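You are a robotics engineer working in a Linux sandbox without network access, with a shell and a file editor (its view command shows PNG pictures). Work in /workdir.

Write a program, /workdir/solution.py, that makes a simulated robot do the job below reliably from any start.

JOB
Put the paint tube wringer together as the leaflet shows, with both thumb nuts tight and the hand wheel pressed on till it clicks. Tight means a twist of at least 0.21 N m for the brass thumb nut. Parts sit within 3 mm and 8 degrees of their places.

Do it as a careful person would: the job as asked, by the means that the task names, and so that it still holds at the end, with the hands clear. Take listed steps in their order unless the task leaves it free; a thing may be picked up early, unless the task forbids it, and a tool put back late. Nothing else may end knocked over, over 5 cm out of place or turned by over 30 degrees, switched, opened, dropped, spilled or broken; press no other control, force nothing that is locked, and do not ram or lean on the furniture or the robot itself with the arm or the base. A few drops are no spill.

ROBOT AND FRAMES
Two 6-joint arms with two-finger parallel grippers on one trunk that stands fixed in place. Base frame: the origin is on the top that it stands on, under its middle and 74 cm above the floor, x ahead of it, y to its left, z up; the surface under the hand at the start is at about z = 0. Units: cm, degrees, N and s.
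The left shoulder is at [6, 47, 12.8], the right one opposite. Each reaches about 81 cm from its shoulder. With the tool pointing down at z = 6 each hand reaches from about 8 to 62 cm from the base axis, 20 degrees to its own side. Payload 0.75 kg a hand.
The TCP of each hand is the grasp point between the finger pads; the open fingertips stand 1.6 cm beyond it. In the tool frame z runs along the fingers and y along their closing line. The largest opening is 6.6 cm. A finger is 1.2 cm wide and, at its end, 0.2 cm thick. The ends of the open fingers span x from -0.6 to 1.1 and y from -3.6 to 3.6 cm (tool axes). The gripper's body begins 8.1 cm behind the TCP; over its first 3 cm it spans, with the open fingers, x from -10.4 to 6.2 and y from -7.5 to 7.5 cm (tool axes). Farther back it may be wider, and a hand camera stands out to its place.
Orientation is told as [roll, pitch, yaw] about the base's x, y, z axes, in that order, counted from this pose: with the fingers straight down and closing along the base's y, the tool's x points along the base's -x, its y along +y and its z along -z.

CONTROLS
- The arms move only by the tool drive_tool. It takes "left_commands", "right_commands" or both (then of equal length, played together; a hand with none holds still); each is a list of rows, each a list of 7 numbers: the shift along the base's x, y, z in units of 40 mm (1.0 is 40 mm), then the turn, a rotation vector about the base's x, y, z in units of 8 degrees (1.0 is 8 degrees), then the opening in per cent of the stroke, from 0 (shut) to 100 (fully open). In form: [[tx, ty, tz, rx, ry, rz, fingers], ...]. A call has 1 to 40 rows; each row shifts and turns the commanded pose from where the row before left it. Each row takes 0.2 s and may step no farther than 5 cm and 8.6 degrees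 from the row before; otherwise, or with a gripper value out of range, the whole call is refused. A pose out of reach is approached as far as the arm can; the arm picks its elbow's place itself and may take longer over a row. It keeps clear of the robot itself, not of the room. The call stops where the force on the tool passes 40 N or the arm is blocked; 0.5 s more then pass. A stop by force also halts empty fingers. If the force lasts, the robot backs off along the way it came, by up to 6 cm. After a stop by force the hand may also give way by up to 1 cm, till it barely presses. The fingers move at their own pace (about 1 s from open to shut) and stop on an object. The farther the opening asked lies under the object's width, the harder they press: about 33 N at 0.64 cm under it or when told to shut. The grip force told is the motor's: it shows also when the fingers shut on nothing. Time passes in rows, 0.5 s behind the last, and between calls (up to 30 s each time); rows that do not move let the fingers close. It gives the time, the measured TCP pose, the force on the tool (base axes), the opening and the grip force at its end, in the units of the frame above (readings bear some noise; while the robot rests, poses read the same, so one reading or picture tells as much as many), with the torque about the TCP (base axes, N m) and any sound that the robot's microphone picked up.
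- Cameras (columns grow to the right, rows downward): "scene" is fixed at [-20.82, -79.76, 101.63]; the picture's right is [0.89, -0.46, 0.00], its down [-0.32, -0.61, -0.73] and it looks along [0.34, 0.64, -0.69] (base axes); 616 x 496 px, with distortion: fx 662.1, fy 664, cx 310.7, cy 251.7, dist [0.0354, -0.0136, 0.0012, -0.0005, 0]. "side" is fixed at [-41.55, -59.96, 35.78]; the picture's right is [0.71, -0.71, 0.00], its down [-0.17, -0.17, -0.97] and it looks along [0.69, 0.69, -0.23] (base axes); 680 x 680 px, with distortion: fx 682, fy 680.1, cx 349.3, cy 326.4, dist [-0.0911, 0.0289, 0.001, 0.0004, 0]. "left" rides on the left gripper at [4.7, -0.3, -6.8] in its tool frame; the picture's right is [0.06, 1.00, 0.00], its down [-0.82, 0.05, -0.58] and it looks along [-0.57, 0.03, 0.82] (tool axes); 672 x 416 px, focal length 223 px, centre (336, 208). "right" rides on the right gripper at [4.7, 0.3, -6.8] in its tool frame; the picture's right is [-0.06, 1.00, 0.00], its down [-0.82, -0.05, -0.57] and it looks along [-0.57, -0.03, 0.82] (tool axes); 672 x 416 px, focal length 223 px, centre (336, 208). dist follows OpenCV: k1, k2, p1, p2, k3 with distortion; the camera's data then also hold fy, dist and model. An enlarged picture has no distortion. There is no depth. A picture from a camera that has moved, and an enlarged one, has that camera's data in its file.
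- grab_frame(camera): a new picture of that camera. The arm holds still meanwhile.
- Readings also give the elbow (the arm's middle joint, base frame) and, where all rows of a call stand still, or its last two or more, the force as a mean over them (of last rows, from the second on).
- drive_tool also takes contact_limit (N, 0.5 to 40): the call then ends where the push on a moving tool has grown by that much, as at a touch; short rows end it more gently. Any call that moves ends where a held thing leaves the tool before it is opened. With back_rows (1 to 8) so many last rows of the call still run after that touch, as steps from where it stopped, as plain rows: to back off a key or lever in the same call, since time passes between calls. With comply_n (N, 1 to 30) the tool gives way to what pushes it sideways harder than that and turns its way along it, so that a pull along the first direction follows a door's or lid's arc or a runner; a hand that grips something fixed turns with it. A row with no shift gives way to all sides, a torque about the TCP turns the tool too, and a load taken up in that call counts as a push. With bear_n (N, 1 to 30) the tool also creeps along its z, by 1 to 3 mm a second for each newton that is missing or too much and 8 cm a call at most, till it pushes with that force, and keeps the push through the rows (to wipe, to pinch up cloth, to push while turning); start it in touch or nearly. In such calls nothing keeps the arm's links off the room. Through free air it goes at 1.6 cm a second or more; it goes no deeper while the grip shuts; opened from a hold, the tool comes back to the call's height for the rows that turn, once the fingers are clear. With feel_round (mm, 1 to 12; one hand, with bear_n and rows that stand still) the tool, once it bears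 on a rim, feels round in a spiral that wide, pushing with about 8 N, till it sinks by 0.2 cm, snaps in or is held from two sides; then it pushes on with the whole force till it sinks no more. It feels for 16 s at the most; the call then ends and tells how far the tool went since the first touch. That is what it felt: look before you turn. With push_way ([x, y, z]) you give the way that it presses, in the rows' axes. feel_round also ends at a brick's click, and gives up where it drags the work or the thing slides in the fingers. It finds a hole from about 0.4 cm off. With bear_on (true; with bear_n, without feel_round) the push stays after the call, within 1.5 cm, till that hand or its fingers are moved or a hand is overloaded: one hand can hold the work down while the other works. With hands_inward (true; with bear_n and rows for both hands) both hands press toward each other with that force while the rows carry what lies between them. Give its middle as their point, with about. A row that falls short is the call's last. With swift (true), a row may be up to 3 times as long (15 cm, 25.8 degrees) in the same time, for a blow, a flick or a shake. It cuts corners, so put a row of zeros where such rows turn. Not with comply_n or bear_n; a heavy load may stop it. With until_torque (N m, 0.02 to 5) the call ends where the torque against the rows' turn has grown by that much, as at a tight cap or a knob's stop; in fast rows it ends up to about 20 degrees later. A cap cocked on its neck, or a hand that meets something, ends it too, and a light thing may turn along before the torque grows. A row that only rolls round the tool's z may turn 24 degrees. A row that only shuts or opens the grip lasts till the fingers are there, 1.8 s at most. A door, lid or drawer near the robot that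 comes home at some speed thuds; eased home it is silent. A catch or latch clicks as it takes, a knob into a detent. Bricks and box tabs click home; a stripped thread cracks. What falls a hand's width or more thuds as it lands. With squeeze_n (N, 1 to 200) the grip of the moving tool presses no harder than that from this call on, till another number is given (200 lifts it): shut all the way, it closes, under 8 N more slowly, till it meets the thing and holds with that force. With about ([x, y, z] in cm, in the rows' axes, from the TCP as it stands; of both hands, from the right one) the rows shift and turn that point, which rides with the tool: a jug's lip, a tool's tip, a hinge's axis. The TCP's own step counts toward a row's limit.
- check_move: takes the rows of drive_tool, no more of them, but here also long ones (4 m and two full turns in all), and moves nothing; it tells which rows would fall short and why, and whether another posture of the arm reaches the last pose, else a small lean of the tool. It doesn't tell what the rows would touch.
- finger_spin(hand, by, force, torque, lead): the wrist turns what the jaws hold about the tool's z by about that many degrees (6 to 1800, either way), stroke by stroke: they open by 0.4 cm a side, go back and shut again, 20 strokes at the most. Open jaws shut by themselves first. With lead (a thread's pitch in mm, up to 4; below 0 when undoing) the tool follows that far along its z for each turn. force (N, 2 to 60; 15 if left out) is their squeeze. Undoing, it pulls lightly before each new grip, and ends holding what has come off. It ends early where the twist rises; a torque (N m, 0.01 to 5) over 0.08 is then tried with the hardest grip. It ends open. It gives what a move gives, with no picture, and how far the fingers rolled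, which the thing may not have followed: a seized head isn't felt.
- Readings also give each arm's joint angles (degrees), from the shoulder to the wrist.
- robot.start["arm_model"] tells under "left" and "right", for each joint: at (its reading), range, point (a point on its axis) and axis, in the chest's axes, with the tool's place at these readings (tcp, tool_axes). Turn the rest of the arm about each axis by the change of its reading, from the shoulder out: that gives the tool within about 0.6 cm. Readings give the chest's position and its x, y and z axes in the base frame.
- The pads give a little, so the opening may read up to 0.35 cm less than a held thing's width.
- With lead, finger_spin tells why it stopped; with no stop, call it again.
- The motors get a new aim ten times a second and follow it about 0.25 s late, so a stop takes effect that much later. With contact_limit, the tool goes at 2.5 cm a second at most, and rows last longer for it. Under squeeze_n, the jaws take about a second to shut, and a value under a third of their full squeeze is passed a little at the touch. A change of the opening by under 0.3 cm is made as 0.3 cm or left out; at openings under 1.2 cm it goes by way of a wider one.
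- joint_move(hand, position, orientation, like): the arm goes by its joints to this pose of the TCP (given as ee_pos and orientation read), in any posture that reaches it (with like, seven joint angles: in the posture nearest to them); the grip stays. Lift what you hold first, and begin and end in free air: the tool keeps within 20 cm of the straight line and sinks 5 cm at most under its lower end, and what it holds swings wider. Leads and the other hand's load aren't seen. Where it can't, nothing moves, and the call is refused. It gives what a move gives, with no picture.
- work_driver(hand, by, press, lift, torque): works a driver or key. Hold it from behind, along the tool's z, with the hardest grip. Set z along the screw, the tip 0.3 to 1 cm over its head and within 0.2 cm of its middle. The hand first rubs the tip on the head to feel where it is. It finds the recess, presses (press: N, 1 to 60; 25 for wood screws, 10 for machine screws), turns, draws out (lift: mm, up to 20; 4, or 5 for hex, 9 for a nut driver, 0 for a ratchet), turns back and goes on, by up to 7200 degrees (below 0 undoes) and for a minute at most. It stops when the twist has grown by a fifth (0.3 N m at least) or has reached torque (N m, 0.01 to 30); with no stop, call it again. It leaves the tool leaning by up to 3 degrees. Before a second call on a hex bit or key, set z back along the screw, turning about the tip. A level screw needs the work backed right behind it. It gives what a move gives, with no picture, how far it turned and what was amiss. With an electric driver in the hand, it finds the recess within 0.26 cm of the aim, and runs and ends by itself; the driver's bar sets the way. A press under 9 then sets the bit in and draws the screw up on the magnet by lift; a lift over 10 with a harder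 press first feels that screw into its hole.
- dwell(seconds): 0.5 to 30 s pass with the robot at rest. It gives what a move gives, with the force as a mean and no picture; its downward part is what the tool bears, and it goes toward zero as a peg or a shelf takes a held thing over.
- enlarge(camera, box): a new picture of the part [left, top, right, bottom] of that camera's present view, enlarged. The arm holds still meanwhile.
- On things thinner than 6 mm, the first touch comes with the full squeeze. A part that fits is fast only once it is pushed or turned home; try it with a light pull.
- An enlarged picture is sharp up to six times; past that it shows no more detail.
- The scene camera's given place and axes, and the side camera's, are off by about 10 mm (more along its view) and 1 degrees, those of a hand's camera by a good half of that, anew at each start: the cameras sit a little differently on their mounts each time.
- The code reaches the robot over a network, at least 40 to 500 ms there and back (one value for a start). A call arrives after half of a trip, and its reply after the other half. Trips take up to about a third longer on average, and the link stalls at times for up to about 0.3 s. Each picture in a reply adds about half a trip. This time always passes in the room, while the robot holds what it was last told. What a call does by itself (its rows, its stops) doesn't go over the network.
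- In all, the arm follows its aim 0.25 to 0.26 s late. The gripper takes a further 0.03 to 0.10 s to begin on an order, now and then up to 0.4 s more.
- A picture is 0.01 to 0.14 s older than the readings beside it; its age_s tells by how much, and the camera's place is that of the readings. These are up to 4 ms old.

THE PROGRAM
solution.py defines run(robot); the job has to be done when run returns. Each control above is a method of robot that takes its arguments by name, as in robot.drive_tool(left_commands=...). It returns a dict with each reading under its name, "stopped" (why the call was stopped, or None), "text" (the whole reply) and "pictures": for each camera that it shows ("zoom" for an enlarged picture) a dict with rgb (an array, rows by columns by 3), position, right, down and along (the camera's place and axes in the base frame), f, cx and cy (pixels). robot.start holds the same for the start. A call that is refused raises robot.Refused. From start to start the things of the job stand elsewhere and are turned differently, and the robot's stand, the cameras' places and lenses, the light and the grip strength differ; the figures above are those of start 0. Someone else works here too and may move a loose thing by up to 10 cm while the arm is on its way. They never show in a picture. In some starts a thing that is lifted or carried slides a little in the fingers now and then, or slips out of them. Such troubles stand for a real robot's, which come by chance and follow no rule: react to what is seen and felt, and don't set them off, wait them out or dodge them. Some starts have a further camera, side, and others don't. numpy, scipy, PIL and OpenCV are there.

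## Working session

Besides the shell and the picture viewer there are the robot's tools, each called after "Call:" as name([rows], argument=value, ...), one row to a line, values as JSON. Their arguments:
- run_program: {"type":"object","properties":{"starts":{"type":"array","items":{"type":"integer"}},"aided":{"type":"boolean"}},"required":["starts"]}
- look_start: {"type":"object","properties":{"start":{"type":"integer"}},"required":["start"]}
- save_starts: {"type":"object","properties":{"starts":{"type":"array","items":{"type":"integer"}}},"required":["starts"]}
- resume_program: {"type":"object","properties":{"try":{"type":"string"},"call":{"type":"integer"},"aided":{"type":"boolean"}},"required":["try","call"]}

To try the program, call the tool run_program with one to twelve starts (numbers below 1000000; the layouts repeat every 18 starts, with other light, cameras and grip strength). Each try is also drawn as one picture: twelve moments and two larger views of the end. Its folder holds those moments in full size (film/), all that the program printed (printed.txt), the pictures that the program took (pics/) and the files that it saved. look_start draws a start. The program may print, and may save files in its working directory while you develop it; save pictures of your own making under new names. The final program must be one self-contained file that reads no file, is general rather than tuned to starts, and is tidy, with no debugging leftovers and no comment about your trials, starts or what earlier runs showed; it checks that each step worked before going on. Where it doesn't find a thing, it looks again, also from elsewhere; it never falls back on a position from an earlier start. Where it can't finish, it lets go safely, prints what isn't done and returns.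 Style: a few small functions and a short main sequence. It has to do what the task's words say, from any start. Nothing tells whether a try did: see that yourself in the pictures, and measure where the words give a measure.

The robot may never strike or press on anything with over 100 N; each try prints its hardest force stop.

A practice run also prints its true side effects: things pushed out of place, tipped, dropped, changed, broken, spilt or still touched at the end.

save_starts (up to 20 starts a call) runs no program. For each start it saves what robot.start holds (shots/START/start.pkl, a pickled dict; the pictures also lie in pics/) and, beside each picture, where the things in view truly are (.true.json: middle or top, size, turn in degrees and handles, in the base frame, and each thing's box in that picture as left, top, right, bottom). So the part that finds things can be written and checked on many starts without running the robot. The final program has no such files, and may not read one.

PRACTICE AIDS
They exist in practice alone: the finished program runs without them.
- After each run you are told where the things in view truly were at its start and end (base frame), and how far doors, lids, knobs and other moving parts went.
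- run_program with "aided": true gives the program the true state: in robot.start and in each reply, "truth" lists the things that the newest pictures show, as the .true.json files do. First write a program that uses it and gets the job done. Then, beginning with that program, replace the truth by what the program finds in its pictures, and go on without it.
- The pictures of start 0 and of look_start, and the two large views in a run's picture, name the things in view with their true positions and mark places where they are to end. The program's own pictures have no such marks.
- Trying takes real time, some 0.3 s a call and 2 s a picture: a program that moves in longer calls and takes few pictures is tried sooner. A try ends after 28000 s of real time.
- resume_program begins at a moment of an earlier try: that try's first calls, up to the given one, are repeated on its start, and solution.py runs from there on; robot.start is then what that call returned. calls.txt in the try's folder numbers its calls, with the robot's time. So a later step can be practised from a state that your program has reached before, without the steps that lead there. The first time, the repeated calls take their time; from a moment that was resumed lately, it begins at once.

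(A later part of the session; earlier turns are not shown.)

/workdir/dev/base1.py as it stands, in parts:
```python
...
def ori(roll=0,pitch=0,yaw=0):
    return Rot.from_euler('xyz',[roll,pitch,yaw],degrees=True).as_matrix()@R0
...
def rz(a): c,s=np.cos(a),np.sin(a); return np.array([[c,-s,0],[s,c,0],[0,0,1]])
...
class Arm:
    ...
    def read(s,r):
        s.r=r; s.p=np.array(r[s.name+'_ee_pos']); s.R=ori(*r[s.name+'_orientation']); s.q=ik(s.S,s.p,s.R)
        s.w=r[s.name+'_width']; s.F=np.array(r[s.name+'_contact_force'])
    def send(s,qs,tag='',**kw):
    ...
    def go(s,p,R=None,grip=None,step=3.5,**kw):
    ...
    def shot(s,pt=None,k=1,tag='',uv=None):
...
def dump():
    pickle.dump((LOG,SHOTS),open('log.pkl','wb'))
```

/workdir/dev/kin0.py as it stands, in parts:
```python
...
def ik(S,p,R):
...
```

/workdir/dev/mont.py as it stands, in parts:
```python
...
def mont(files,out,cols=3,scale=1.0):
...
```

```bash
cd /workdir; cat > dev/geo.py <<'E'
import cv2
import numpy as np
from scipy.spatial import ConvexHull
from scipy.spatial.transform import Rotation

X, Y, Z = np.eye(3)


# ---------------------------------------------------------------- poses

def unit(v):
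    return v / np.linalg.norm(v, axis=-1, keepdims=True)


def turn(axis, degrees):
    return Rotation.from_rotvec(np.radians(degrees) * np.asarray(axis, float)).as_matrix()


def rotvec(R):
    return Rotation.from_matrix(R).as_rotvec()


def pose(p=(0, 0, 0), R=np.eye(3)):
    T = np.eye(4)
    T[:3, :3], T[:3, 3] = R, p
    return T


def inv(T):
    return pose(-T[:3, :3].T @ T[:3, 3], T[:3, :3].T)


def apply(T, points):
    return np.asarray(points, float) @ T[:3, :3].T + T[:3, 3]


def twist(T):
    """A pose as six numbers: shift and rotation vector."""
    return np.r_[T[:3, 3], rotvec(T[:3, :3])]


def untwist(v):
    return pose(v[:3], Rotation.from_rotvec(v[3:]).as_matrix())


# ---------------------------------------------------------------- shapes

def box(x, y, z):
    return np.array([(a, b, c) for a in x for b in y for c in z], float)


def lathe(rings, at=(0, 0), sides=40):
    """Corners of a convex round body about z, from (height, radius) pairs."""
    a = np.arange(sides) * 2 * np.pi / sides
    return np.vstack([np.c_[at[0] + r * np.cos(a), at[1] + r * np.sin(a), np.full(sides, z)] for z, r in rings])


class Shape:
    """A union of convex bodies, with points along its edges to compare with pictures."""

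    def __init__(self, bodies, spacing, holes=(), plain=()):
        hulls = [ConvexHull(b) for b in [*bodies, *plain]]
        self.corners = np.vstack([h.points[h.vertices] for h in hulls])
        self.planes = [np.unique(h.equations.round(6), axis=0) for h in hulls]
        rows = [self.edge_points(h, spacing) for h in hulls[:len(bodies)]]
        rows = np.vstack(rows) if rows else np.zeros((0, 12))
        rows = rows[self.stands_out(rows)]
        for centre, radius, up in holes:
            a = np.linspace(0, 2 * np.pi, int(12 * radius / spacing) + 8, endpoint=False)
            out = np.c_[np.cos(a), np.sin(a), 0 * a]
            rows = np.vstack([rows, np.c_[centre + radius * out, np.cross(Z, out), np.tile(np.r_[0, 0, up, 0, 0, up], (len(a), 1))]])
        self.points, self.along, self.n1, self.n2 = np.split(rows, 4, axis=1)
        bend = (self.n1 * self.n2).sum(1)
        self.sharp = (bend < 0.96) | (bend > 0.999999)

    @staticmethod
    def edge_points(hull, spacing):
        rows, normals = [], hull.equations[:, :3]
        for i, (corners, beside) in enumerate(zip(hull.simplices, hull.neighbors)):
            for k, j in enumerate(beside):
                if j > i and normals[i] @ normals[j] < 0.9999:
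                    a, b = hull.points[np.delete(corners, k)]
                    n = int(np.linalg.norm(b - a) / spacing + (0.618 * len(rows)) % 1) or int(len(rows) % 2 == 0)
                    t = (np.arange(n)[:, None] + 0.5) / max(n, 1)
                    rows.append(np.c_[a + t * (b - a), np.tile(np.r_[unit(b - a), normals[i], normals[j]], (n, 1))])
        return np.vstack(rows)

    def stands_out(self, rows):
        """Tells the edges of the union from those that are buried or lie flush with another body."""
        p, along, n1, n2 = np.split(rows, 4, axis=1)
        filled = 0
        for a in (np.arange(16) + 0.5) * np.pi / 8:
            filled = filled + self.inside(p + 0.01 * (np.cos(a) * n1 + np.sin(a) * np.cross(along, n1)))
        covered = self.inside(p + 0.01 * unit(n1 + n2))
        return (filled < 16) & ((filled != 8) | (~covered & ((n1 * n2).sum(1) > 0.9)))

    def inside(self, points, margin=0.0):
        hit = np.zeros(len(points), bool)
        for planes in self.planes:
            hit |= (points @ planes[:, :3].T + planes[:, 3]).max(1) < margin
        return hit

    def hides(self, eye, points, margin=-0.015):
        """Which of the points this shape hides from the eye (all in its own axes)."""
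        hidden = np.zeros(len(points), bool)
        for planes in self.planes:
            start = planes[:, :3] @ eye + planes[:, 3] - margin
            rate = (points - eye) @ planes[:, :3].T
            t = -start / np.where(abs(rate) < 1e-9, 1e-9, rate)
            hidden |= np.where(rate < 0, t, 0).max(1) < np.where(rate >= 0, t, 1).min(1).clip(max=1)
        return hidden

    def facing(self, eye):
        """Edge points that show from the eye if nothing is in the way, and which of them are outline."""
        a, b = ((eye - self.points) * self.n1).sum(1) > 0, ((eye - self.points) * self.n2).sum(1) > 0
        return (a != b) | (a & b & self.sharp), a != b


# ---------------------------------------------------------------- pictures

class View:
    """One picture. Poses that are fitted to it are in the camera's axes."""

    def __init__(self, picture):
        self.rgb = np.ascontiguousarray(picture['rgb'])
        self.f, self.centre = picture['f'], np.array([picture['cx'], picture['cy']]) - 0.5
        self.size = np.array(self.rgb.shape[1::-1])
        self.tone = np.sqrt(self.rgb.astype(np.float32) / np.float32(max(np.percentile(self.rgb[::4, ::4], 90), 60)) + 0.01)
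        self.blurred = {}

    def smooth(self, sigma):
        if sigma not in self.blurred:
            self.blurred[sigma] = cv2.GaussianBlur(self.tone, (0, 0), sigma)
        return self.blurred[sigma]

    def project(self, points):
        return self.centre + self.f * points[..., :2] / np.maximum(points[..., 2:], 0.3)

    def ray(self, pixel):
        d = (np.asarray(pixel, float) - self.centre) / self.f
        return np.concatenate([d, np.ones_like(d[..., :1])], -1)

    def within(self, pixels, border=3):
        return ((pixels > border) & (pixels < self.size - 1 - border)).all(-1)


def shown(view, shape, T, others=(), most=700):
    """Indices of the shape's edge points that the view shows at pose T, among other (shape, pose, margin)."""
    eye = inv(T)[:3, 3]
    index = np.flatnonzero(shape.facing(eye)[0])
    index = index[view.within(view.project(apply(T, shape.points[index])))]
    if len(index) > 2 * most:
        index = index[np.linspace(0, len(index) - 1, 2 * most).astype(int)]
    index = index[~shape.hides(eye, shape.points[index])]
    for other, U, margin in others:
        index = index[~other.hides(inv(U)[:3, 3], apply(inv(U) @ T, shape.points[index]), margin)]
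    return index


def trace(view, shape, T, index):
    """Pixels of edge points, the directions across the edges, and how far each moves across per twist of the shape."""
    p = shape.points[index]
    c = apply(T, p)
    uv = view.project(c)
    along = unit(view.project(c + 0.01 * shape.along[index] @ T[:3, :3].T) - uv + 1e-12)
    across = along[:, ::-1] * [-1, 1]
    g = view.f / c[:, 2:] * np.c_[across, -(across * c[:, :2]).sum(1) / c[:, 2]] @ T[:3, :3]
    return uv, across, np.c_[g, np.cross(p, g)]


def steps_across(view, uv, across, reach):
    """Offsets along each point's cross line, and the strength of the colour step there (zero off the peaks)."""
    stride = max(1.0, reach / 12)
    s = np.arange(-int(reach / stride) - 2, int(reach / stride) + 3) * stride
    image = view.smooth(round(0.7 * stride, 1))
    profile = 0
    for side in (-2 * stride, 0, 2 * stride):
        at = (uv + side * across[:, ::-1] * [-1, 1])[:, None] + s[:, None] * across[:, None]
        profile = profile + cv2.remap(image, at.astype(np.float32), None, cv2.INTER_LINEAR, borderMode=cv2.BORDER_REPLICATE)
    g = np.linalg.norm(profile[:, 2:] - profile[:, :-2], axis=2) / 3
    a, b, c = g[:, :-2], g[:, 1:-1], g[:, 2:]
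    peak = (b > a) & (b >= c)
    offset = s[2:-2] + stride * 0.5 * (a - c) / np.minimum(a - 2 * b + c, -1e-9) * peak
    return offset, peak * b ** 2 / (b ** 2 + 0.05 ** 2)


def fit(view, shape, T, others=(), reaches=(16, 8, 4, 2.5), prior=None):
    """Moves pose T till the shape's edges lie on the picture's. Gives the pose and the share of edge that agrees.
    prior is (pose, six spreads in the shape's axes) and holds what the picture leaves open."""
    base, spread = prior or (T, [3, 3, 3, 0.5, 0.5, 0.5])
    hold = 1 / np.asarray(spread, float) ** 2
    for reach in reaches:
        index = shown(view, shape, T, others)
        if len(index) < 12:
            return T, 0.0
        uv, across, _ = trace(view, shape, T, index)
        offset, strength = steps_across(view, uv, across, reach)
        for sigma in reach * np.array([0.6, 0.5, 0.4, 0.3, 0.3]):
            now, _, J = trace(view, shape, T, index)
            miss = offset - ((now - uv) * across).sum(1)[:, None]
            like = strength * np.exp(-0.5 * (miss / sigma) ** 2)
            share = like / (like.sum(1, keepdims=True) + 0.15)
            w = 0.3 / sigma ** 2
            H = w * (J.T * share.sum(1)) @ J + np.diag(hold)
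            T = T @ untwist(np.linalg.solve(H, w * J.T @ (share * miss).sum(1) - hold * twist(inv(base) @ T)))
    return T, agreement(view, shape, T, shown(view, shape, T, others))


def agreement(view, shape, T, index):
    if len(index) < 12:
        return 0.0
    uv, across, _ = trace(view, shape, T, index)
    offset, strength = steps_across(view, uv, across, 3)
    return float((strength * np.exp(-0.5 * (offset / 1.2) ** 2)).max(1).mean())
E
cat > dev/viz.py <<'E'
import cv2,numpy as np
from geo import *
def draw(view,items,others=(),scale=1,im=None):
    if im is None: im=cv2.resize(view.rgb[...,::-1],None,fx=scale,fy=scale,interpolation=cv2.INTER_CUBIC)
    for k,(shape,T) in enumerate(items):
        idx=shown(view,shape,T,others,most=5000)
        for u in view.project(apply(T,shape.points[idx])):
            u=(u+.5)*scale-.5
            cv2.circle(im,(int(round(u[0]*8)),int(round(u[1]*8))),6,[(255,0,255),(0,0,255),(255,128,0),(0,200,255)][k%4],-1,cv2.LINE_AA,3)
    return im
def campose(s):
    R=np.c_[s['right'],s['down'],s['along']]; u,_,v=np.linalg.svd(R)
    return pose(s['position'],u@v)
E
cat > dev/f1.py <<'E'
import sys; sys.path.insert(0,'dev')
from viz import *; from mont import mont
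import pickle
LOG,SH=pickle.load(open('runs/005_start0/log.pkl','rb'))
ims=[]
for i in (28,29,31,9):
    im=cv2.resize(SH[i]['rgb'][...,::-1],None,fx=1.5,fy=1.5,interpolation=cv2.INTER_CUBIC)
    for x in range(0,672,50): cv2.putText(im,str(x),(int(x*1.5),12),0,.4,(0,0,255)); cv2.line(im,(int(x*1.5),0),(int(x*1.5),6),(0,0,255))
    for y in range(0,416,50): cv2.putText(im,str(y),(6,int(y*1.5)),0,.4,(0,0,255)); cv2.line(im,(0,int(y*1.5)),(6,int(y*1.5)),(0,0,255))
    ims.append(im)
mont(ims,'v/a.png',2)
import json; print(open('runs/002_start0/pics/008_zoom.json').read())
E
python3 dev/f1.py
```

```text
{"position": [-41.55, -59.96, 35.78], "right": [0.7065, -0.7077, 0.0], "down": [-0.1659, -0.1656, -0.9721], "along": [0.688, 0.6868, -0.2344], "f": 3083.7, "cx": 314.1, "cy": 141.7, "age_s": 0.049}
```

View /workdir/v/a.png

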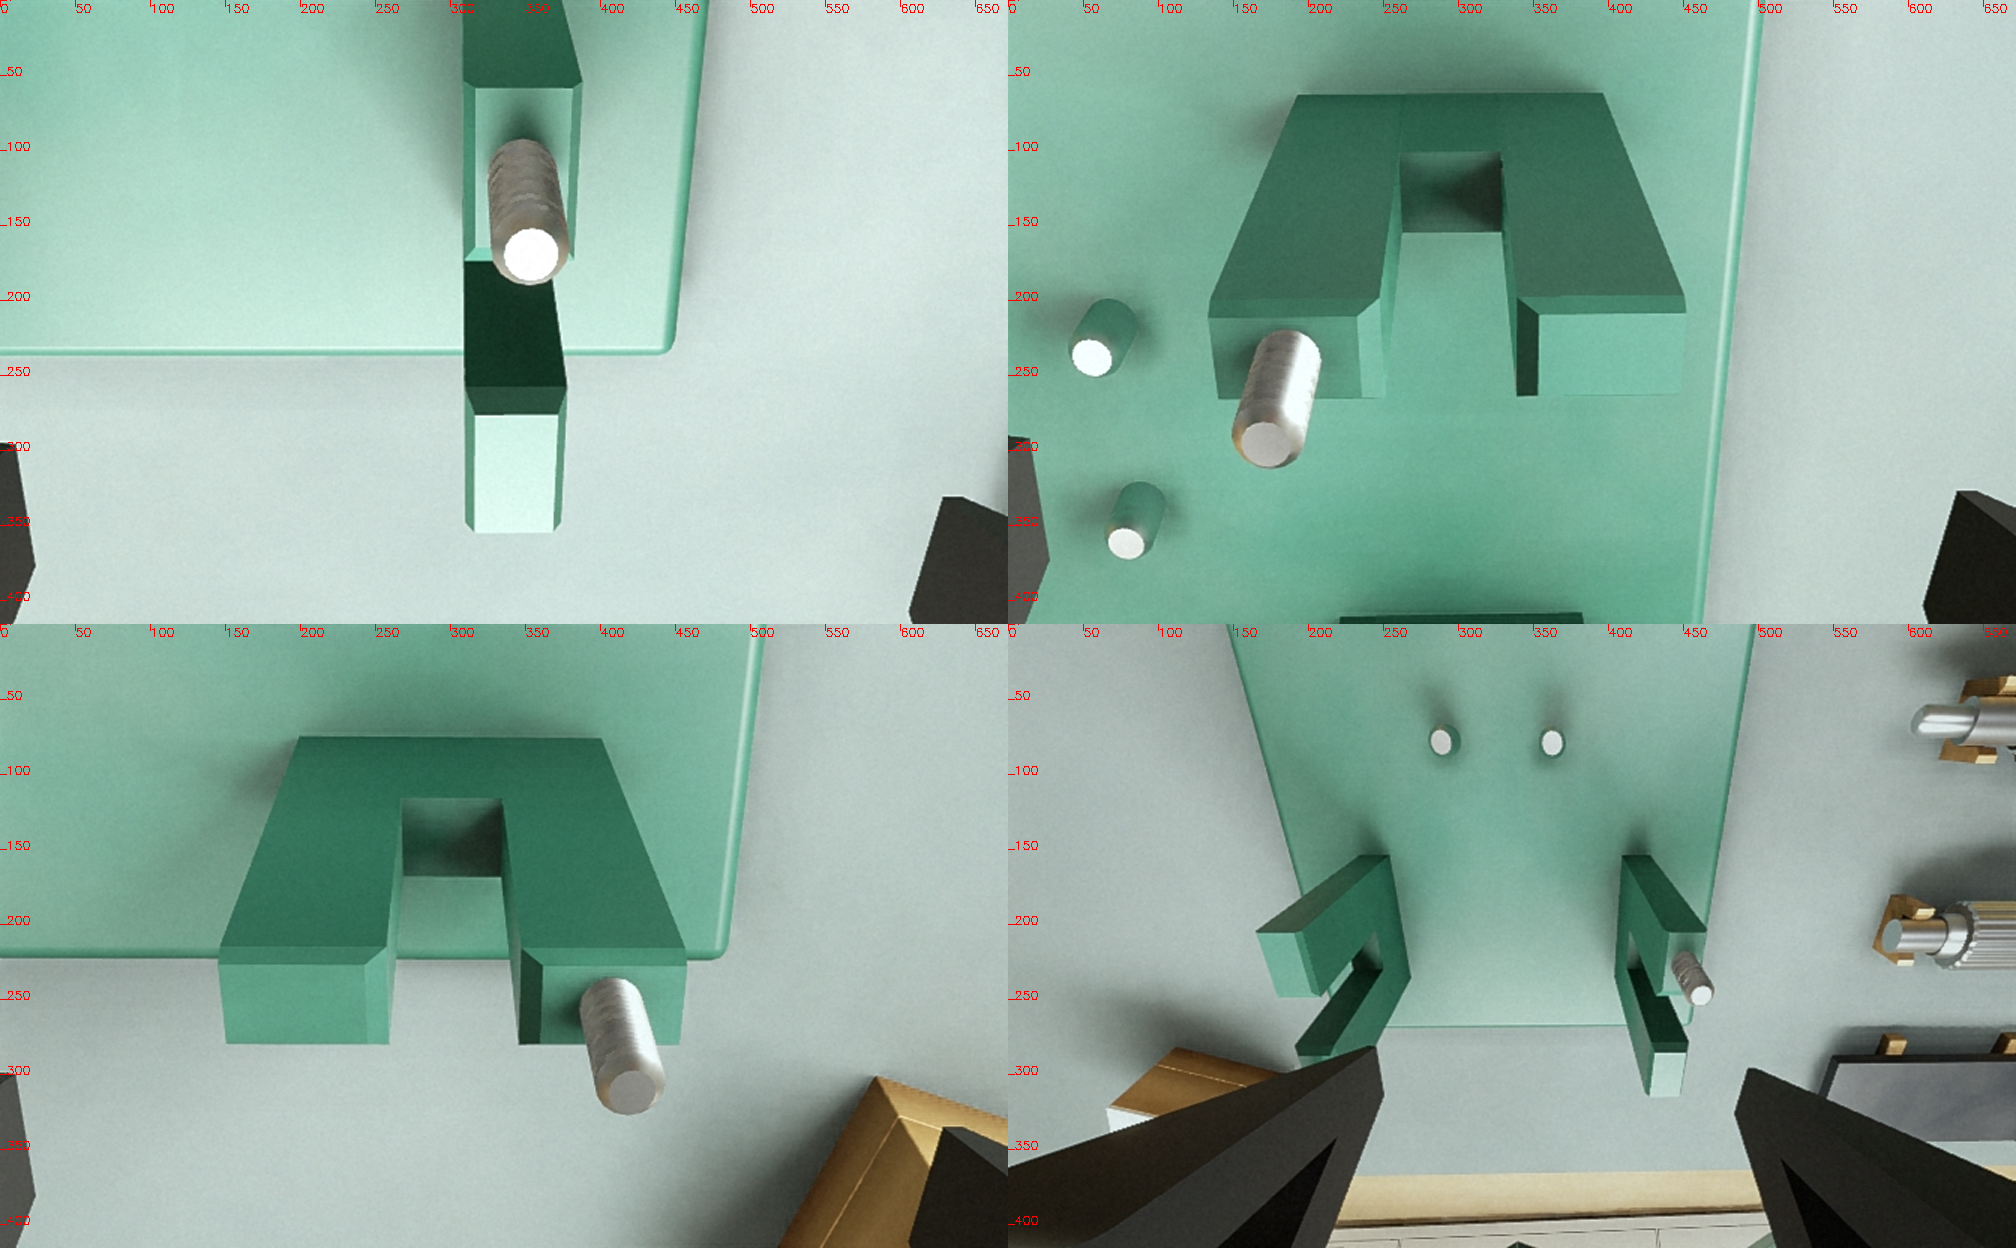

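```bash
cd /workdir; cat > dev/f2.py <<'E'
import sys; sys.path.insert(0,'dev')
from viz import *; from mont import mont
import pickle,json
from scipy.optimize import least_squares
LOG,SH=pickle.load(open('runs/005_start0/log.pkl','rb'))
side=json.load(open('runs/002_start0/pics/008_zoom.json'))
names='zb x0 hw hs yp ht zt zs sx xd yd zd'.split(); p0=[1.8,2,2.2,.65,4.2,.5,10.1,5.3,1.5,-3,1.5,3]
def obs(zb,x0,hw,hs,yp,ht,zt,zs,sx,xd,yd,zd):
    c=.2
    A=[((-6.5,-7.5,.6),(352,586)),((-6.5,-7.5,zb),(352,549)),((-6.5,7.5,zb),(36,439)),((6.5,-7.5,zb),(620,454)),((6.5,-7.5,.6),(620,488)),
     ((x0-hw,-yp+ht,zb),(410,474)),((x0-hw,-yp-ht,zb),(431,481)),((x0+hw,-yp-ht,zb),(521,452)),((x0-hs,-yp-ht,zs),(465,376)),((x0+hs,-yp-ht,zs),(490,369)),
     ((x0-hw,-yp-ht,zt-c),(432,236)),((x0+sx,-yp,12.3),(500,152)),((x0-sx,yp,12.3),(241,123)),((xd,yd,zd),(219,417)),((xd,-yd,zd),(287,440)),
     ((x0-hw,yp+ht,zb),(219,412)),((x0-hw,yp-ht,zb),(237,418)),((x0+hw,yp-ht,zb),(328,392))]
    B=[((x0-hw,yp+ht,zb),(192.7,63.3)),((x0+hw,yp+ht,zb),(396.7,62)),((x0-hw,yp+ht,zt-c),(134.7,198.7)),((x0+hw,yp+ht,zt-c),(450.7,196.7)),
       ((x0-hs,yp+ht,zs),(261.3,102)),((x0+hs,yp+ht,zs),(328.7,101.3)),((x0-hs,yp-ht,zs),(262.7,154.7)),((x0+hs,yp-ht,zs),(329.3,154.7)),((x0-sx,yp,12.3),(173.3,296)),((xd,yd,zd),(56,238.7)),((xd,-yd,zd),(78.7,362))]
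    C=[((x0-hw,-yp-ht,zb),(232.7,154)),((x0-hw,-yp+ht,zb),(254,154)),((x0-hw,yp-ht,zb),(409.3,154)),((x0-hw,yp+ht,zb),(428,154)),((x0+hw,-yp+ht,zb),(268,236)),((x0+hw,yp-ht,zb),(404.7,235)),
       ((x0-sx,yp,12.3),(462,248)),((xd,yd,zd),(362.7,79.3)),((xd,-yd,zd),(288.7,78.7)),((x0-hw,-yp-ht,zt-c),(165.3,204.7)),((6.5,7.5,zb),(456,267))]
    return A,B,C
cams=[side,SH[29],SH[9]]
F=pose([29,9,0])
def res(v):
    r=[]
    for k,(O,c) in enumerate(zip(obs(*v[:12]),cams)):
        T=inv(campose(c))@F@untwist(v[12+6*k:18+6*k]); P=apply(T,[o[0] for o in O])
        r+=list((P[:,:2]/P[:,2:]*c['f']+[c['cx'],c['cy']]-np.array([o[1] for o in O])).ravel())
    return r
s=least_squares(res,np.r_[p0,np.zeros(18)],loss='soft_l1')
print(dict(zip(names,s.x[:12].round(2).tolist()))); print(np.round(s.fun,1)); print(s.x[12:].reshape(3,6).round(3))
E
python3 dev/f2.py
```

```text
{'zb': 1.9, 'x0': 1.98, 'hw': 2.23, 'hs': 0.64, 'yp': 4.57, 'ht': 0.5, 'zt': 10.43, 'zs': 5.14, 'sx': 1.5, 'xd': -3.48, 'yd': 1.61, 'zd': 3.3}
[-0.4  2.  -0.3 -0.7  0.4 -0.7 -0.1 -2.7 -1.  -0.2 -0.9  0.6  0.3  0.7
 -0.2 -1.6 -0.   0.6  0.8 -0.6  1.7 -0.2 -0.1 -0.3  0.6 -0.3 -0.   0.7
 -0.  -0.4 -0.7  1.4  0.9  1.7 -0.2 -0.   0.3 -0.4  0.3  0.2  0.4  0.2
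  0.  -0.3 -0.4  0.1  0.   0.5  0.3 -0.1 -0.7 -0.5 -0.2  0.1  0.1 -0.
 -0.2  0.3  1.7 -0.1 -0.3 -0.1  0.1 -0.4  0.1 -0.4  0.4 -0.  -0.2 -0.1
  0.3  0.1 -0.5 -0.  -0.4  0.3 -0.  -0.  -0.6  1.6]
[[ 0.044  0.927 -0.657 -0.005  0.006  0.003]
 [-0.77  -0.903  0.25  -0.012  0.05   0.05 ]
 [-0.143 -0.471  0.192 -0.03   0.049  0.054]]
```

```bash
cd /workdir; cat > dev/bundle.py <<'E'
from viz import *
from scipy.spatial import cKDTree
def bundle(build,P,free,views,Ts,others=None,rounds=((6,4),(4,3),(3,2.5),(2.5,2.5),(2.5,2.5)),verbose=True):
    P=dict(P); Ts=list(Ts)
    for reaches in rounds:
        S=build(**P); D=[]
        for n in free:
            S2=build(**{**P,n:P[n]+.004})
            f=lambda s:np.c_[s.points,(s.n1+s.n2)*2,abs(s.along)*2]
            d,j=cKDTree(f(S2)).query(f(S)); v=S2.points[j]-S.points; v-=(v*S2.along[j]).sum(1,keepdims=True)*S2.along[j]
            v[np.linalg.norm(v,axis=1)>.012]=0
            D.append(v/.004)
        D=np.array(D); H=np.eye(len(free))*1; g=np.zeros(len(free)); sc=[]
        for k,v in enumerate(views):
            o=others[k] if others else ()
            Ts[k],a=fit(v,S,Ts[k],o,reaches); sc.append(a)
            if a<.3: continue
            idx=shown(v,S,Ts[k],o,most=2000); uv,ac,J=trace(v,S,Ts[k],idx); off,st=steps_across(v,uv,ac,reaches[-1])
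            like=st*np.exp(-.5*(off/(reaches[-1]*.5))**2); sh=like/(like.sum(1,keepdims=True)+.15); w=sh.sum(1); r=(sh*off).sum(1)
            K=(D[:,idx]*J[None,:,:3]).sum(2).T
            A=(J.T*w)@J+np.eye(6)*1e-3; B=(J.T*w)@K; 
            H+=(K.T*w)@K-B.T@np.linalg.solve(A,B); g+=K.T@r-B.T@np.linalg.solve(A,J.T@r)
        d=np.linalg.solve(H,g)
        for n,x in zip(free,d): P[n]+=x
    sd=np.sqrt(np.diag(np.linalg.inv(H)))*2
    if verbose: print({n:(round(float(P[n]),3),round(float(s),3)) for n,s in zip(free,sd)}); print('scores',np.round(sc,2))
    return P,Ts
def shift_search(view,shape,T,others=(),rng=40):
    idx=shown(view,shape,T,others); uv,ac,_=trace(view,shape,T,idx)
    im=view.smooth(2.0); gx,gy=cv2.Sobel(im,-1,1,0)/4,cv2.Sobel(im,-1,0,1)/4
    best=[]
    sh=np.mgrid[-rng:rng+1:3,-rng:rng+1:3].reshape(2,-1).T
    at=(uv[None]+sh[:,None]).astype(np.float32)
    g=cv2.remap(gx,at,None,cv2.INTER_NEAREST)*ac[:,:1]+cv2.remap(gy,at,None,cv2.INTER_NEAREST)*ac[:,1:]
    g=(g*g).sum(2); s=(g/(g+.03**2)).mean(1); d=sh[s.argmax()]
    c=uv.mean(0); a,b=unit(view.ray(c)),unit(view.ray(c+d))
    return untwist(np.r_[0,0,0,np.cross(a,b)])@T
E
cat > dev/f3.py <<'E'
import sys; sys.path.insert(0,'dev')
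from bundle import *; from mont import mont
import pickle,json,time
def frame(zb,x0,hw,hs,yp,ht,zt,zs,sx,xd,yd,zd,cz,cx,cy,rs,rs2,cs,rd,rd2,cd,zst,bx=6.5,by=7.5):
    B=[box((-bx,bx),(-by,by),(.6,zb))]
    for s in (1,-1):
        y=s*yp
        B.append(box((x0-hs,x0+hs),(y-ht,y+ht),(zb,zs)))
        for e in (1,-1):
            B.append(np.vstack([box((x0+e*hs,x0+e*hw),(y-ht,y+ht),(zb,zt-cz)),box((x0+e*(hs+cx),x0+e*hw),(y-ht+cy,y+ht-cy),(zt,))]))
        B.append(lathe([(zt,rs),(zst-cs,rs),(zst,rs2)],(x0-s*sx,y),24))
        B.append(lathe([(zb,rd),(zd-cd,rd),(zd,rd2)],(xd,s*yd),24))
    return Shape(B,.15)
P={'zb': 1.9, 'x0': 2., 'hw': 2.23, 'hs': 0.64, 'yp': 4.57, 'ht': 0.5, 'zt': 10.43, 'zs': 5.14, 'sx': 1.5, 'xd': -3.48, 'yd': 1.61, 'zd': 3.3,'cz':.22,'cx':.18,'cy':.12,'rs':.3,'rs2':.2,'cs':.15,'rd':.4,'rd2':.28,'cd':.3,'zst':12.3}
if __name__=='__main__':
    t=time.time(); S=frame(**P); print(time.time()-t,len(S.points))
    V=[];T=[];ims=[];M=[]
    for st,F in ((0,[29,9,0]),(2,[24,4,0])):
        LOG,SH=pickle.load(open(f'runs/005_start{st}/log.pkl','rb')); corr={}
        for s in SH[8:]:
            v=View(s); C=campose(s); best=None
            for c in ([corr[s['hand']]] if s['hand'] in corr else [])+[untwist(np.r_[0,0,0,0,0,0])]:
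                for yaw in (-4,0,4):
                    T0=inv(C)@c@pose(F,turn(Z,yaw)); T0=shift_search(v,S,T0,rng=45)
                    T1,a=fit(v,S,T0)
                    if best is None or a>best[1]: best=T1,a
                if best[1]>.55: break
            if best[1]>.5: corr[s['hand']]=C@best[0]@inv(pose(F))
            V.append(v); T.append(best[0]); M.append((st,{k:x for k,x in s.items() if k!='rgb'}))
    print(time.time()-t)
    P,T=bundle(frame,P,list(P),V,T); S=frame(**P)
    pickle.dump((P,T,M),open('dev/frame_fit.pkl','wb'))
    mont([draw(V[i],[(S,T[i])]) for i in (1,5,11,17,20,21,25,35,45)],'v/a.png',3)
E
time python3 dev/f3.py
```

```text
0.16757726669311523 3240
28.485788822174072
{'zb': (1.813, 0.002), 'x0': (1.99, 0.001), 'hw': (2.233, 0.001), 'hs': (0.65, 0.001), 'yp': (4.574, 0.001), 'ht': (0.503, 0.001), 'zt': (10.454, 0.001), 'zs': (5.071, 0.008), 'sx': (1.522, 0.001), 'xd': (-3.488, 0.002), 'yd': (1.624, 0.002), 'zd': (3.28, 0.002), 'cz': (0.21, 0.004), 'cx': (0.198, 0.002), 'cy': (0.092, 0.001), 'rs': (0.297, 0.001), 'rs2': (0.206, 0.001), 'cs': (0.137, 0.001), 'rd': (0.388, 0.001), 'rd2': (0.287, 0.004), 'cd': (0.31, 0.002), 'zst': (12.287, 0.001)}
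scores [0.76 0.77 0.8  0.78 0.73 0.77 0.79 0.77 0.75 0.7  0.71 0.73 0.77 0.63
 0.73 0.72 0.8  0.78 0.75 0.75 0.83 0.74 0.86 0.81 0.54 0.5  0.73 0.68
 0.48 0.66 0.68 0.61 0.73 0.73 0.77 0.77 0.73 0.74 0.77 0.78 0.75 0.73
 0.72 0.74 0.76 0.68 0.72 0.72 0.76 0.76 0.75 0.75 0.78 0.72 0.81 0.78
 0.62 0.65 0.74 0.65 0.51 0.69 0.78 0.63]
real	0m47.683s
user	0m56.220s
sys	0m3.152s
```

View /workdir/v/a.png

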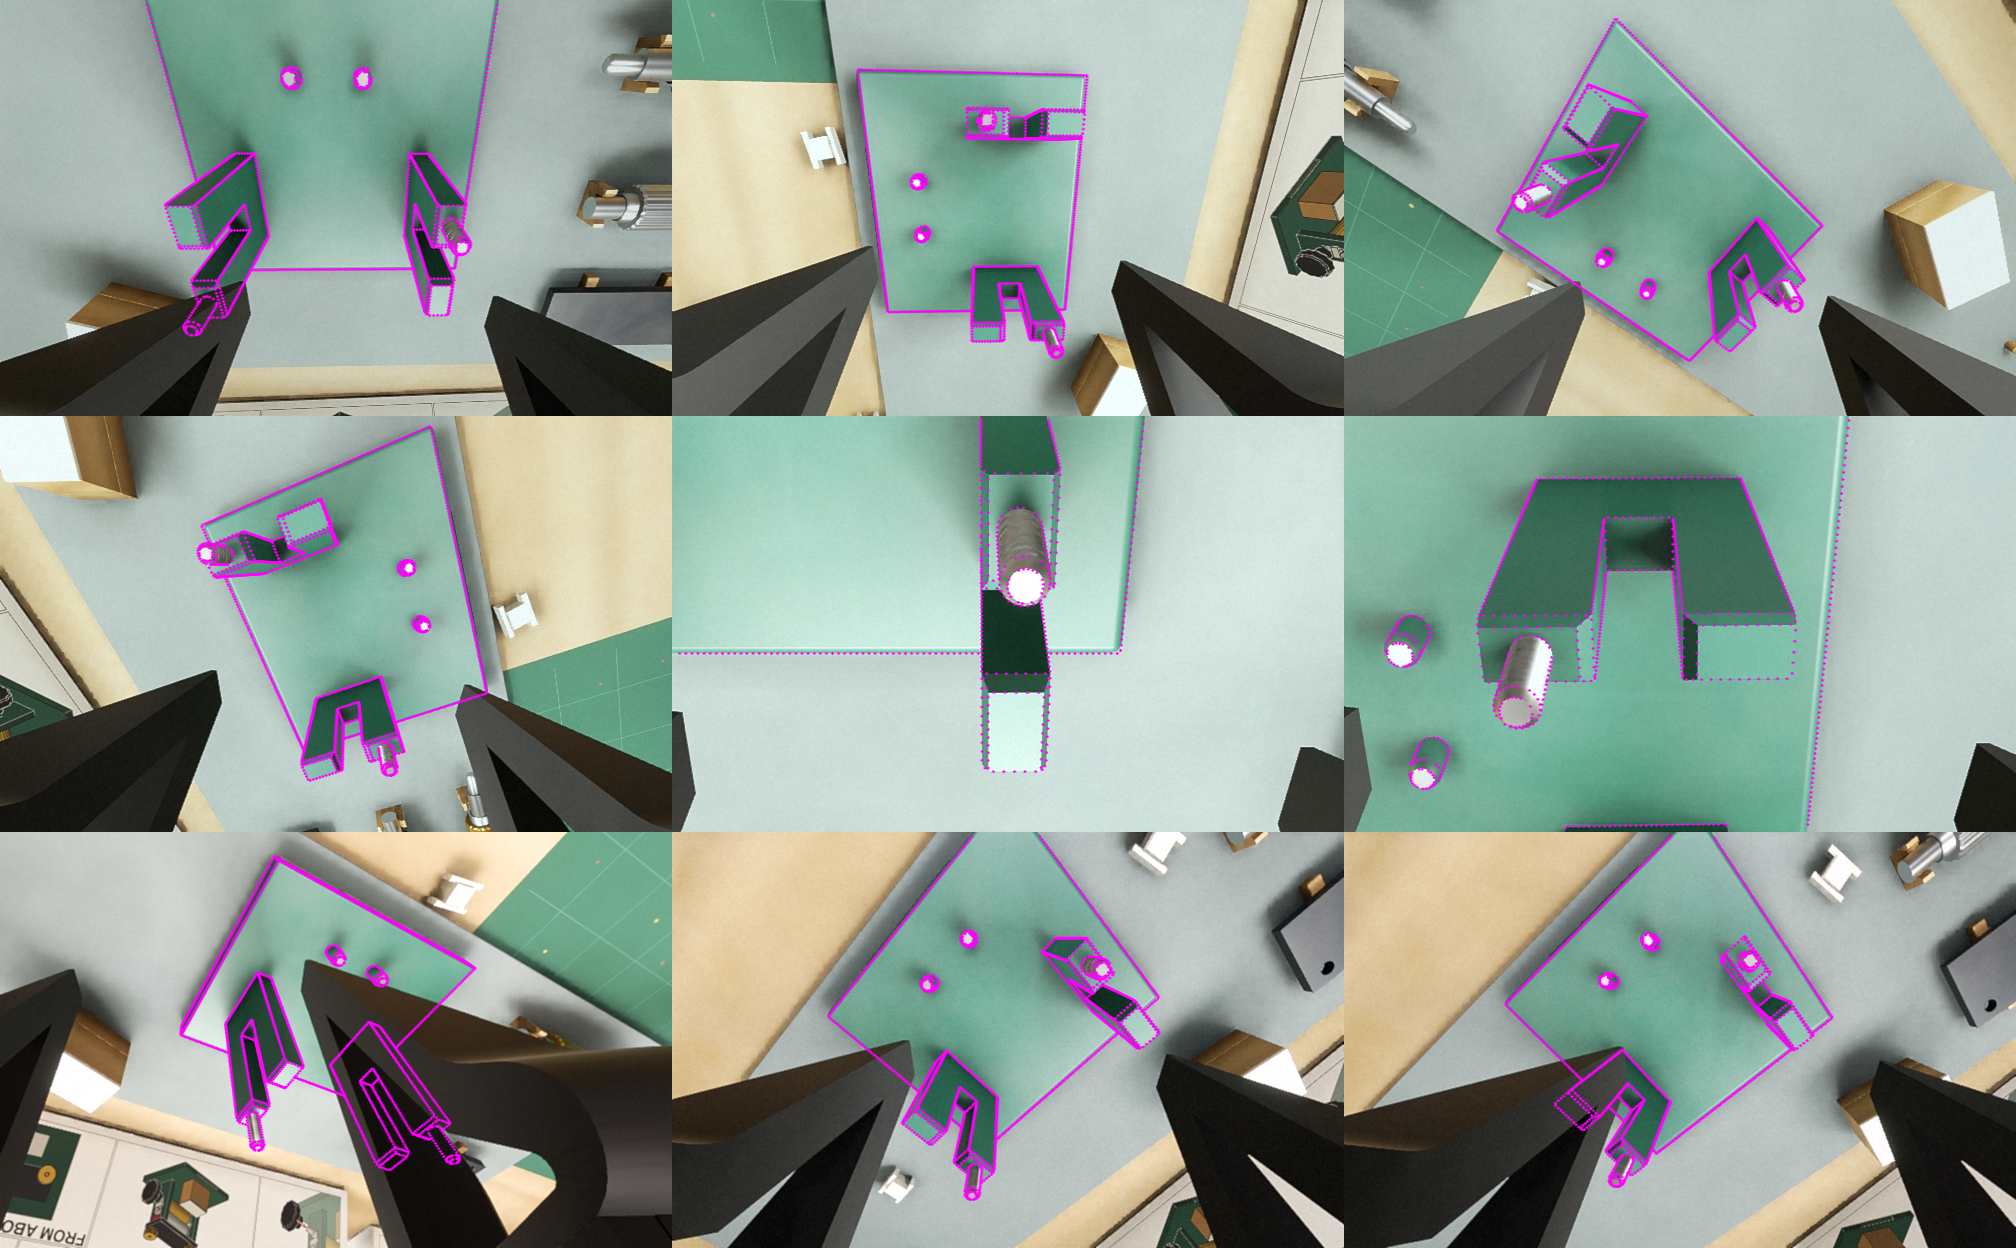

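```bash
cd /workdir; sed -i 's/self.sharp = (bend < 0.96)/self.sharp = (bend < 0.915)/' dev/geo.py
cat > dev/f4.py <<'E'
import sys; sys.path.insert(0,'dev')
from bundle import *; from mont import mont
import pickle,json,time
def frame(zb,x0,hw,hs,yp,ht,zt,zs,sx,xd,yd,zd,cz,cx,cy,rs,rs2,cs,rd,rd2,cd,zst,r,bx=6.5,by=7.5):
    B=[np.vstack([box((-bx,bx),(-by,by),(.6+r,))]+[box((-bx+i,bx-i),(-by+i,by-i),(z,)) for i,z in [(r-r*np.cos(a),zb-r+r*np.sin(a)) for a in np.radians([0,22.5,45,67.5,90])]])]
    for s in (1,-1):
        y=s*yp
        B.append(box((x0-hs,x0+hs),(y-ht,y+ht),(zb,zs)))
        for e in (1,-1):
            B.append(np.vstack([box((x0+e*hs,x0+e*hw),(y-ht,y+ht),(zb,zt-cz)),box((x0+e*(hs+cx),x0+e*hw),(y-ht+cy,y+ht-cy),(zt,))]))
        B.append(lathe([(zt,rs),(zst-cs,rs),(zst,rs2)],(x0-s*sx,y),24))
        B.append(lathe([(zb,rd),(zd-cd,rd),(zd,rd2)],(xd,s*yd),24))
    return Shape(B,.15)
if __name__=='__main__':
    P,T,M=pickle.load(open('dev/frame_fit.pkl','rb'))
    V=[View(s) for st in (0,2) for s in pickle.load(open(f'runs/005_start{st}/log.pkl','rb'))[1][8:]]
    P.update(r=.2,zb=1.8,zst=12.29,bx=6.5,by=7.5)
    P,T=bundle(frame,P,[k for k in P if k not in('zb','by')],V,T,rounds=[(3,2.5)]*3+[(2,)]*2)
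    pickle.dump((P,T,M),open('dev/frame_fit2.pkl','wb'))
E
python3 dev/f4.py
cat > dev/f5.py <<'E'
import sys; sys.path.insert(0,'dev')
from bundle import *
from kin0 import ik,fk,jac
import pickle
from scipy.optimize import least_squares
np.set_printoptions(precision=2,suppress=True,linewidth=250)
P,T,M=pickle.load(open('dev/frame_fit2.pkl','rb'))
for st,F in ((0,[29,9,0]),(2,[24,4,0])):
  for hand in ('left','right'):
    S=np.array([6,47. if hand=='left' else -47,12.8])
    D=[(t,m) for t,(s,m) in zip(T,M) if s==st and m['hand']==hand]
    mount=np.mean([twist(inv(pose(m['p'],m['R']))@campose(m)) for t,m in D],0); Mn=untwist(mount)
    if st==0: print(hand,'mount',np.round(Mn[:3].T,4).tolist())
    qr=[ik(S,(campose(m)@inv(Mn))[:3,3],(campose(m)@inv(Mn))[:3,:3]) for t,m in D]
    def dq(v):
        o=[]
        for (t,m),q in zip(D,qr):
            W=pose(F)@inv(t)@inv(Mn@untwist(v)); o.append((ik(S,W[:3,3],W[:3,:3])-q+np.pi)%(2*np.pi)-np.pi)
        return np.degrees(o)
    s=least_squares(lambda v:np.r_[(dq(v)-dq(v).mean(0)).ravel(),v[:3]/.4*.2,v[3:]/.01*.2],np.zeros(6),loss='soft_l1',f_scale=.2)
    d=dq(s.x); print(st,hand,'mount err',s.x[:3],np.degrees(s.x[3:]),'mean',d.mean(0),'sd',d.std(0))
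    if hand=='left':
        for x,q,(t,m) in list(zip(d-d.mean(0),qr,D))[:20]: print(x,np.degrees(q).round(0),m['side'].round(0))
E
python3 dev/f5.py
```

```text
{'x0': (1.991, 0.001), 'hw': (2.233, 0.001), 'hs': (0.649, 0.001), 'yp': (4.578, 0.001), 'ht': (0.499, 0.001), 'zt': (10.469, 0.002), 'zs': (5.07, 0.008), 'sx': (1.523, 0.001), 'xd': (-3.488, 0.002), 'yd': (1.621, 0.002), 'zd': (3.261, 0.003), 'cz': (0.203, 0.005), 'cx': (0.199, 0.002), 'cy': (0.088, 0.001), 'rs': (0.3, 0.001), 'rs2': (0.205, 0.001), 'cs': (0.131, 0.001), 'rd': (0.395, 0.002), 'rd2': (0.286, 0.004), 'cd': (0.323, 0.003), 'zst': (12.283, 0.002), 'r': (0.092, 0.007), 'bx': (6.467, 0.002)}
scores [0.81 0.76 0.82 0.8  0.74 0.78 0.8  0.77 0.78 0.74 0.74 0.75 0.78 0.66
 0.78 0.75 0.81 0.79 0.79 0.77 0.85 0.74 0.88 0.76 0.51 0.47 0.71 0.66
 0.46 0.65 0.68 0.58 0.78 0.73 0.8  0.79 0.76 0.77 0.78 0.78 0.77 0.76
 0.76 0.78 0.78 0.71 0.73 0.76 0.78 0.79 0.78 0.78 0.81 0.73 0.83 0.75
 0.61 0.63 0.73 0.67 0.5  0.69 0.79 0.63]
left mount [[0.0578, 0.9983, -0.0005], [-0.8165, 0.0469, -0.5754], [-0.5744, 0.0337, 0.8179], [4.7136, -0.2828, -6.9033]]
0 left mount err [ 0.04 -0.35 -0.83] [-0.33  0.4   0.24] mean [-1.19  0.28  0.54  2.73 -1.24  1.34] sd [0.1  0.12 0.19 0.18 0.22 0.12]
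[ 0.06 -0.07  0.08 -0.13 -0.13 -0.02] [-59. -58.  63.  -1.  87. -60.] [-1.  1. -1. -1. -1. -1.]
[-0.1   0.21 -0.32  0.25  0.34 -0.07] [-56. -62.  70.  -1.  83. -56.] [ 1. -1.  1. -1. -1. -1.]
[-0.19  0.11 -0.21  0.28  0.24 -0.25] [-57. -62.  69.  -2.  86. -37.] [-1. -0. -1. -1.  1.  1.]
[-0.15 -0.1   0.09  0.12  0.05 -0.04] [-56. -56.  61.  -2.  95. -11.] [ 1. -1. -1.  1. -1.  1.]
[-0.06  0.03 -0.03  0.1   0.06 -0.04] [-55. -58.  64.   0.  88.   5.] [ 1. -1.  1.  1. -1.  1.]
[-0.05 -0.09  0.08  0.01  0.14 -0.09] [-61. -54.  55.   6.  99.  30.] [ 1.  1. -1. -1.  1.  1.]
[-0.01 -0.11  0.12 -0.06  0.08 -0.03] [-59. -61.  67.   5.  93.  31.] [ 1. -1.  1. -1. -1.  1.]
[ 0.02  0.09 -0.16 -0.07  0.21  0.  ] [-64. -46.  46.   6. 103.  27.] [ 1. -1.  1. -1. -1.  1.]
[ 0.05 -0.09  0.08 -0.    0.05  0.01] [-57. -62.  68.   6.  88.  62.] [ 1. -1.  1. -1. -1.  1.]
[ 0.08  0.02 -0.11 -0.03  0.18  0.04] [-60. -62.  67.   7.  85.  90.] [-1. -1.  1. -1. -1.  1.]
[ 0.13  0.05 -0.12 -0.08  0.18  0.04] [-59. -62.  68.   7.  82. 110.] [ 1. -1.  1.  1. -1.  1.]
[ 0.04  0.1  -0.2  -0.06  0.18  0.02] [-59. -57.  61.   3.  87.  81.] [-1.  1. -1. -1.  1.  1.]
[-0.05 -0.09  0.1  -0.01 -0.11 -0.09] [-63. -51.  50.   3.  96.  27.] [-1.  1. -1. -1.  1. -1.]
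[-0.08 -0.13  0.11  0.11  0.11 -0.03] [-53. -53.  55.  -3. 101. -13.] [-1. -1. -1.  1. -1.  1.]
[-0.17  0.18 -0.33  0.27  0.39 -0.19] [-55. -62.  69.  -2.  85. -55.] [-1. -1.  1.  1. -1. -1.]
[-0.05 -0.21  0.24  0.   -0.28  0.04] [-60. -57.  60.  -1.  87. -80.] [-1. -1. -1.  1.  1. -1.]
[ 0.01 -0.09  0.22 -0.12 -0.23  0.05] [-55. -68.  78.  -6.  78. -99.] [ 1. -1.  1. -1. -1. -1.]
[ 0.03 -0.06  0.11 -0.25 -0.3   0.23] [ -52.  -67.   77.  -12.   73. -119.] [-1.  1. -1.  1.  1.  1.]
[ 0.2  -0.04  0.07 -0.29 -0.14  0.27] [ -54.  -64.   72.   -4.   78. -144.] [-1.  1. -1.  1.  1. -1.]
[ 0.18  0.03 -0.1  -0.27 -0.06  0.24] [ -55.  -60.   63.   -5.   79. -145.] [-1.  1. -1. -1.  1. -1.]
right mount [[-0.0618, 0.9981, 0.0002], [-0.8161, -0.0504, -0.5757], [-0.5746, -0.0357, 0.8177], [4.6874, 0.3637, -6.9424]]
0 right mount err [ 0.46 -0.41 -0.7 ] [-0.12 -0.14 -0.17] mean [-0.05 -0.67  0.53  0.05  0.03  0.34] sd [0.19 0.12 0.19 0.19 0.16 0.33]
2 left mount err [-0.38  0.26 -0.33] [0.1  0.04 0.08] mean [-1.16  0.58 -0.45  2.97 -0.33  0.73] sd [0.11 0.19 0.32 0.17 0.32 0.12]
[-0.01 -0.09  0.07 -0.06 -0.13 -0.1 ] [-68. -53.  54.  -0.  90. -68.] [-1.  1. -1. -1.  1. -1.]
[-0.09  0.26 -0.35  0.16  0.35 -0.06] [-64. -59.  65.  -1.  84. -64.] [ 1. -1. -1.  1. -1.  1.]
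[-0.19  0.16 -0.29  0.25  0.33 -0.21] [-66. -58.  63.  -2.  87. -46.] [-1.  1. -1. -1.  1.  1.]
[-0.15  0.11 -0.21  0.11  0.26 -0.12] [-64. -52.  54.  -3.  97. -19.] [ 1.  1. -1. -1.  1. -1.]
[-0.05  0.02 -0.01  0.11  0.12 -0.04] [-63. -55.  58.  -0.  90.  -3.] [ 1. -1.  1.  1. -1.  1.]
[-0.04  0.1  -0.27  0.05  0.38  0.01] [-68. -48.  46.   4. 103.  22.] [ 1.  1.  1.  1. -1.  1.]
[-0.01 -0.05 -0.03  0.03  0.17  0.02] [-67. -56.  60.   4.  96.  23.] [ 1. -1.  1. -1. -1.  1.]
[ 0.1  -0.42  0.65 -0.26 -0.54 -0.11] [-71. -39.  33.   5. 109.  20.] [ 1. -1.  1.  1. -1.  1.]
[ 0.02 -0.05  0.07  0.01  0.07  0.05] [-66. -58.  61.   5.  91.  54.] [ 1. -1.  1.  1. -1.  1.]
[ 0.09  0.09 -0.19 -0.04  0.3   0.14] [-69. -57.  60.   7.  88.  81.] [-1.  1. -1. -1.  1. -1.]
[ 0.18  0.15 -0.27 -0.08  0.34  0.22] [-67. -58.  60.   8.  86. 102.] [ 1. -1.  1.  1. -1.  1.]
[ 0.07  0.09 -0.22 -0.06  0.2   0.02] [-67. -52.  53.   3.  90.  73.] [-1.  1.  1. -1. -1.  1.]
[-0.01 -0.44  0.49 -0.04 -0.42 -0.04] [-71. -44.  39.   3. 100.  20.] [-1.  1. -1. -1.  1. -1.]
[-0.12  0.02 -0.13  0.12  0.28 -0.07] [-61. -49.  48.  -5. 103. -21.] [-1.  1. -1.  1.  1.  1.]
[-0.12  0.26 -0.44  0.21  0.46 -0.1 ] [-64. -59.  64.  -2.  86. -64.] [-1. -1.  1.  1. -1. -1.]
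[-0.02 -0.18  0.13 -0.01 -0.22  0.05] [-68. -52.  52.  -2.  90. -88.] [-1.  1. -1.  1.  1. -1.]
[-0.04 -0.14  0.33 -0.05 -0.38 -0.06] [ -64.  -64.   73.   -6.   79. -108.] [ 1. -1.  1. -1. -1. -1.]
[ 0.03 -0.13  0.25 -0.17 -0.39  0.13] [ -61.  -65.   73.  -11.   72. -128.] [-1.  1. -1.  1. -1.  1.]
[ 0.17 -0.18  0.32 -0.26 -0.42  0.25] [ -63.  -61.   66.   -4.   79. -153.] [-1.  1. -1.  1.  1. -1.]
[ 0.17  0.04 -0.1  -0.19 -0.1   0.16] [ -64.  -56.   58.   -4.   80. -154.] [-1. -1.  1. -1. -1. -1.]
2 right mount err [-0.83  0.27  0.05] [0.08 0.82 0.58] mean [ 0.38 -0.53  1.64 -0.14 -2.03  1.69] sd [0.09 0.06 0.12 0.11 0.16 0.1 ]
```

```bash
cd /workdir; cat dev/base1.py > solution.py; cat >> solution.py <<'E'
def run(robot):
    try: main(robot)
    finally: dump()
def main(robot):
    L,R=Arm(robot,'left'),Arm(robot,'right')
    tr=robot.start['truth']
    def at(n,k=0): return np.array([t['centre'] for t in tr if t['name']==n][k])
    def around(A,p,yaws,k,tag,d=6,h=4.5):
        for yaw in yaws:
            f=rz(np.radians(yaw))[:,0]
            A.go([A.p[0],A.p[1],13]); A.go([*(p-f*d)[:2],13],ori(yaw=yaw))
            A.go([*(p-f*d)[:2],h]); A.shot(p,k,tag)
        A.go([A.p[0],A.p[1],13])
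    if abs(at('hand wheel')[0]-47)<.2:
        side=robot.start['side'] if 'side' in robot.start else robot.start['pictures']['side']
        def zs(pt,h):
            v=np.array([side['right'],side['down'],side['along']])@(pt-side['position']); u=v[:2]/v[2]*side['f']+[side['cx'],side['cy']]
            r=robot.enlarge(camera='side',box=[int(u[0]-h),int(u[1]-h),int(u[0]+h),int(u[1]+h)]); SHOTS.append(dict(r['pictures']['zoom'],tag='side',p=R.p,R=R.R,w=R.w))
        for yaw,g in ((37,25),(127,25),(127,100)):
            R.go([6,-24,26],ori(yaw=yaw),grip=g); R.send([R.cmd]*3); zs(R.p+[0,0,3],70); zs(R.p+[0,0,8],160)
        R.go([20,-20,20],ori())
        around(R,at('red pressure block',0),(0,50,100,140),6,'red',d=7,h=3.5)
        around(R,at('white spacer block',1),(30,90,130),6,'white',d=7,h=3.5)
        around(R,at('brass thumb nut',1),(0,60),6,'nut',d=10,h=3.5)
        around(R,at('hand wheel'),(-20,40,90),4,'wheel',d=7,h=5)
    else:
        R.go([20,-30,20],ori())
        L.go([25,28,20],ori())
        for n in ('brass roller','steel roller','bridge plate'):
            around(L,at(n),(0,-45),2.5,n,d=2,h=6.5)
            around(L,at(n),(-90,),3,n,d=5,h=6.5)
        L.go([20,30,25],ori())
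        around(R,at('hand wheel'),(0,70),4,'wheel',d=9,h=4)
        around(R,at('hand wheel'),(70,),4,'wheel',d=0,h=7)
        around(R,at('tube bed'),(60,100),3,'bed',d=6,h=8)
E
```

```text
(no output)
```

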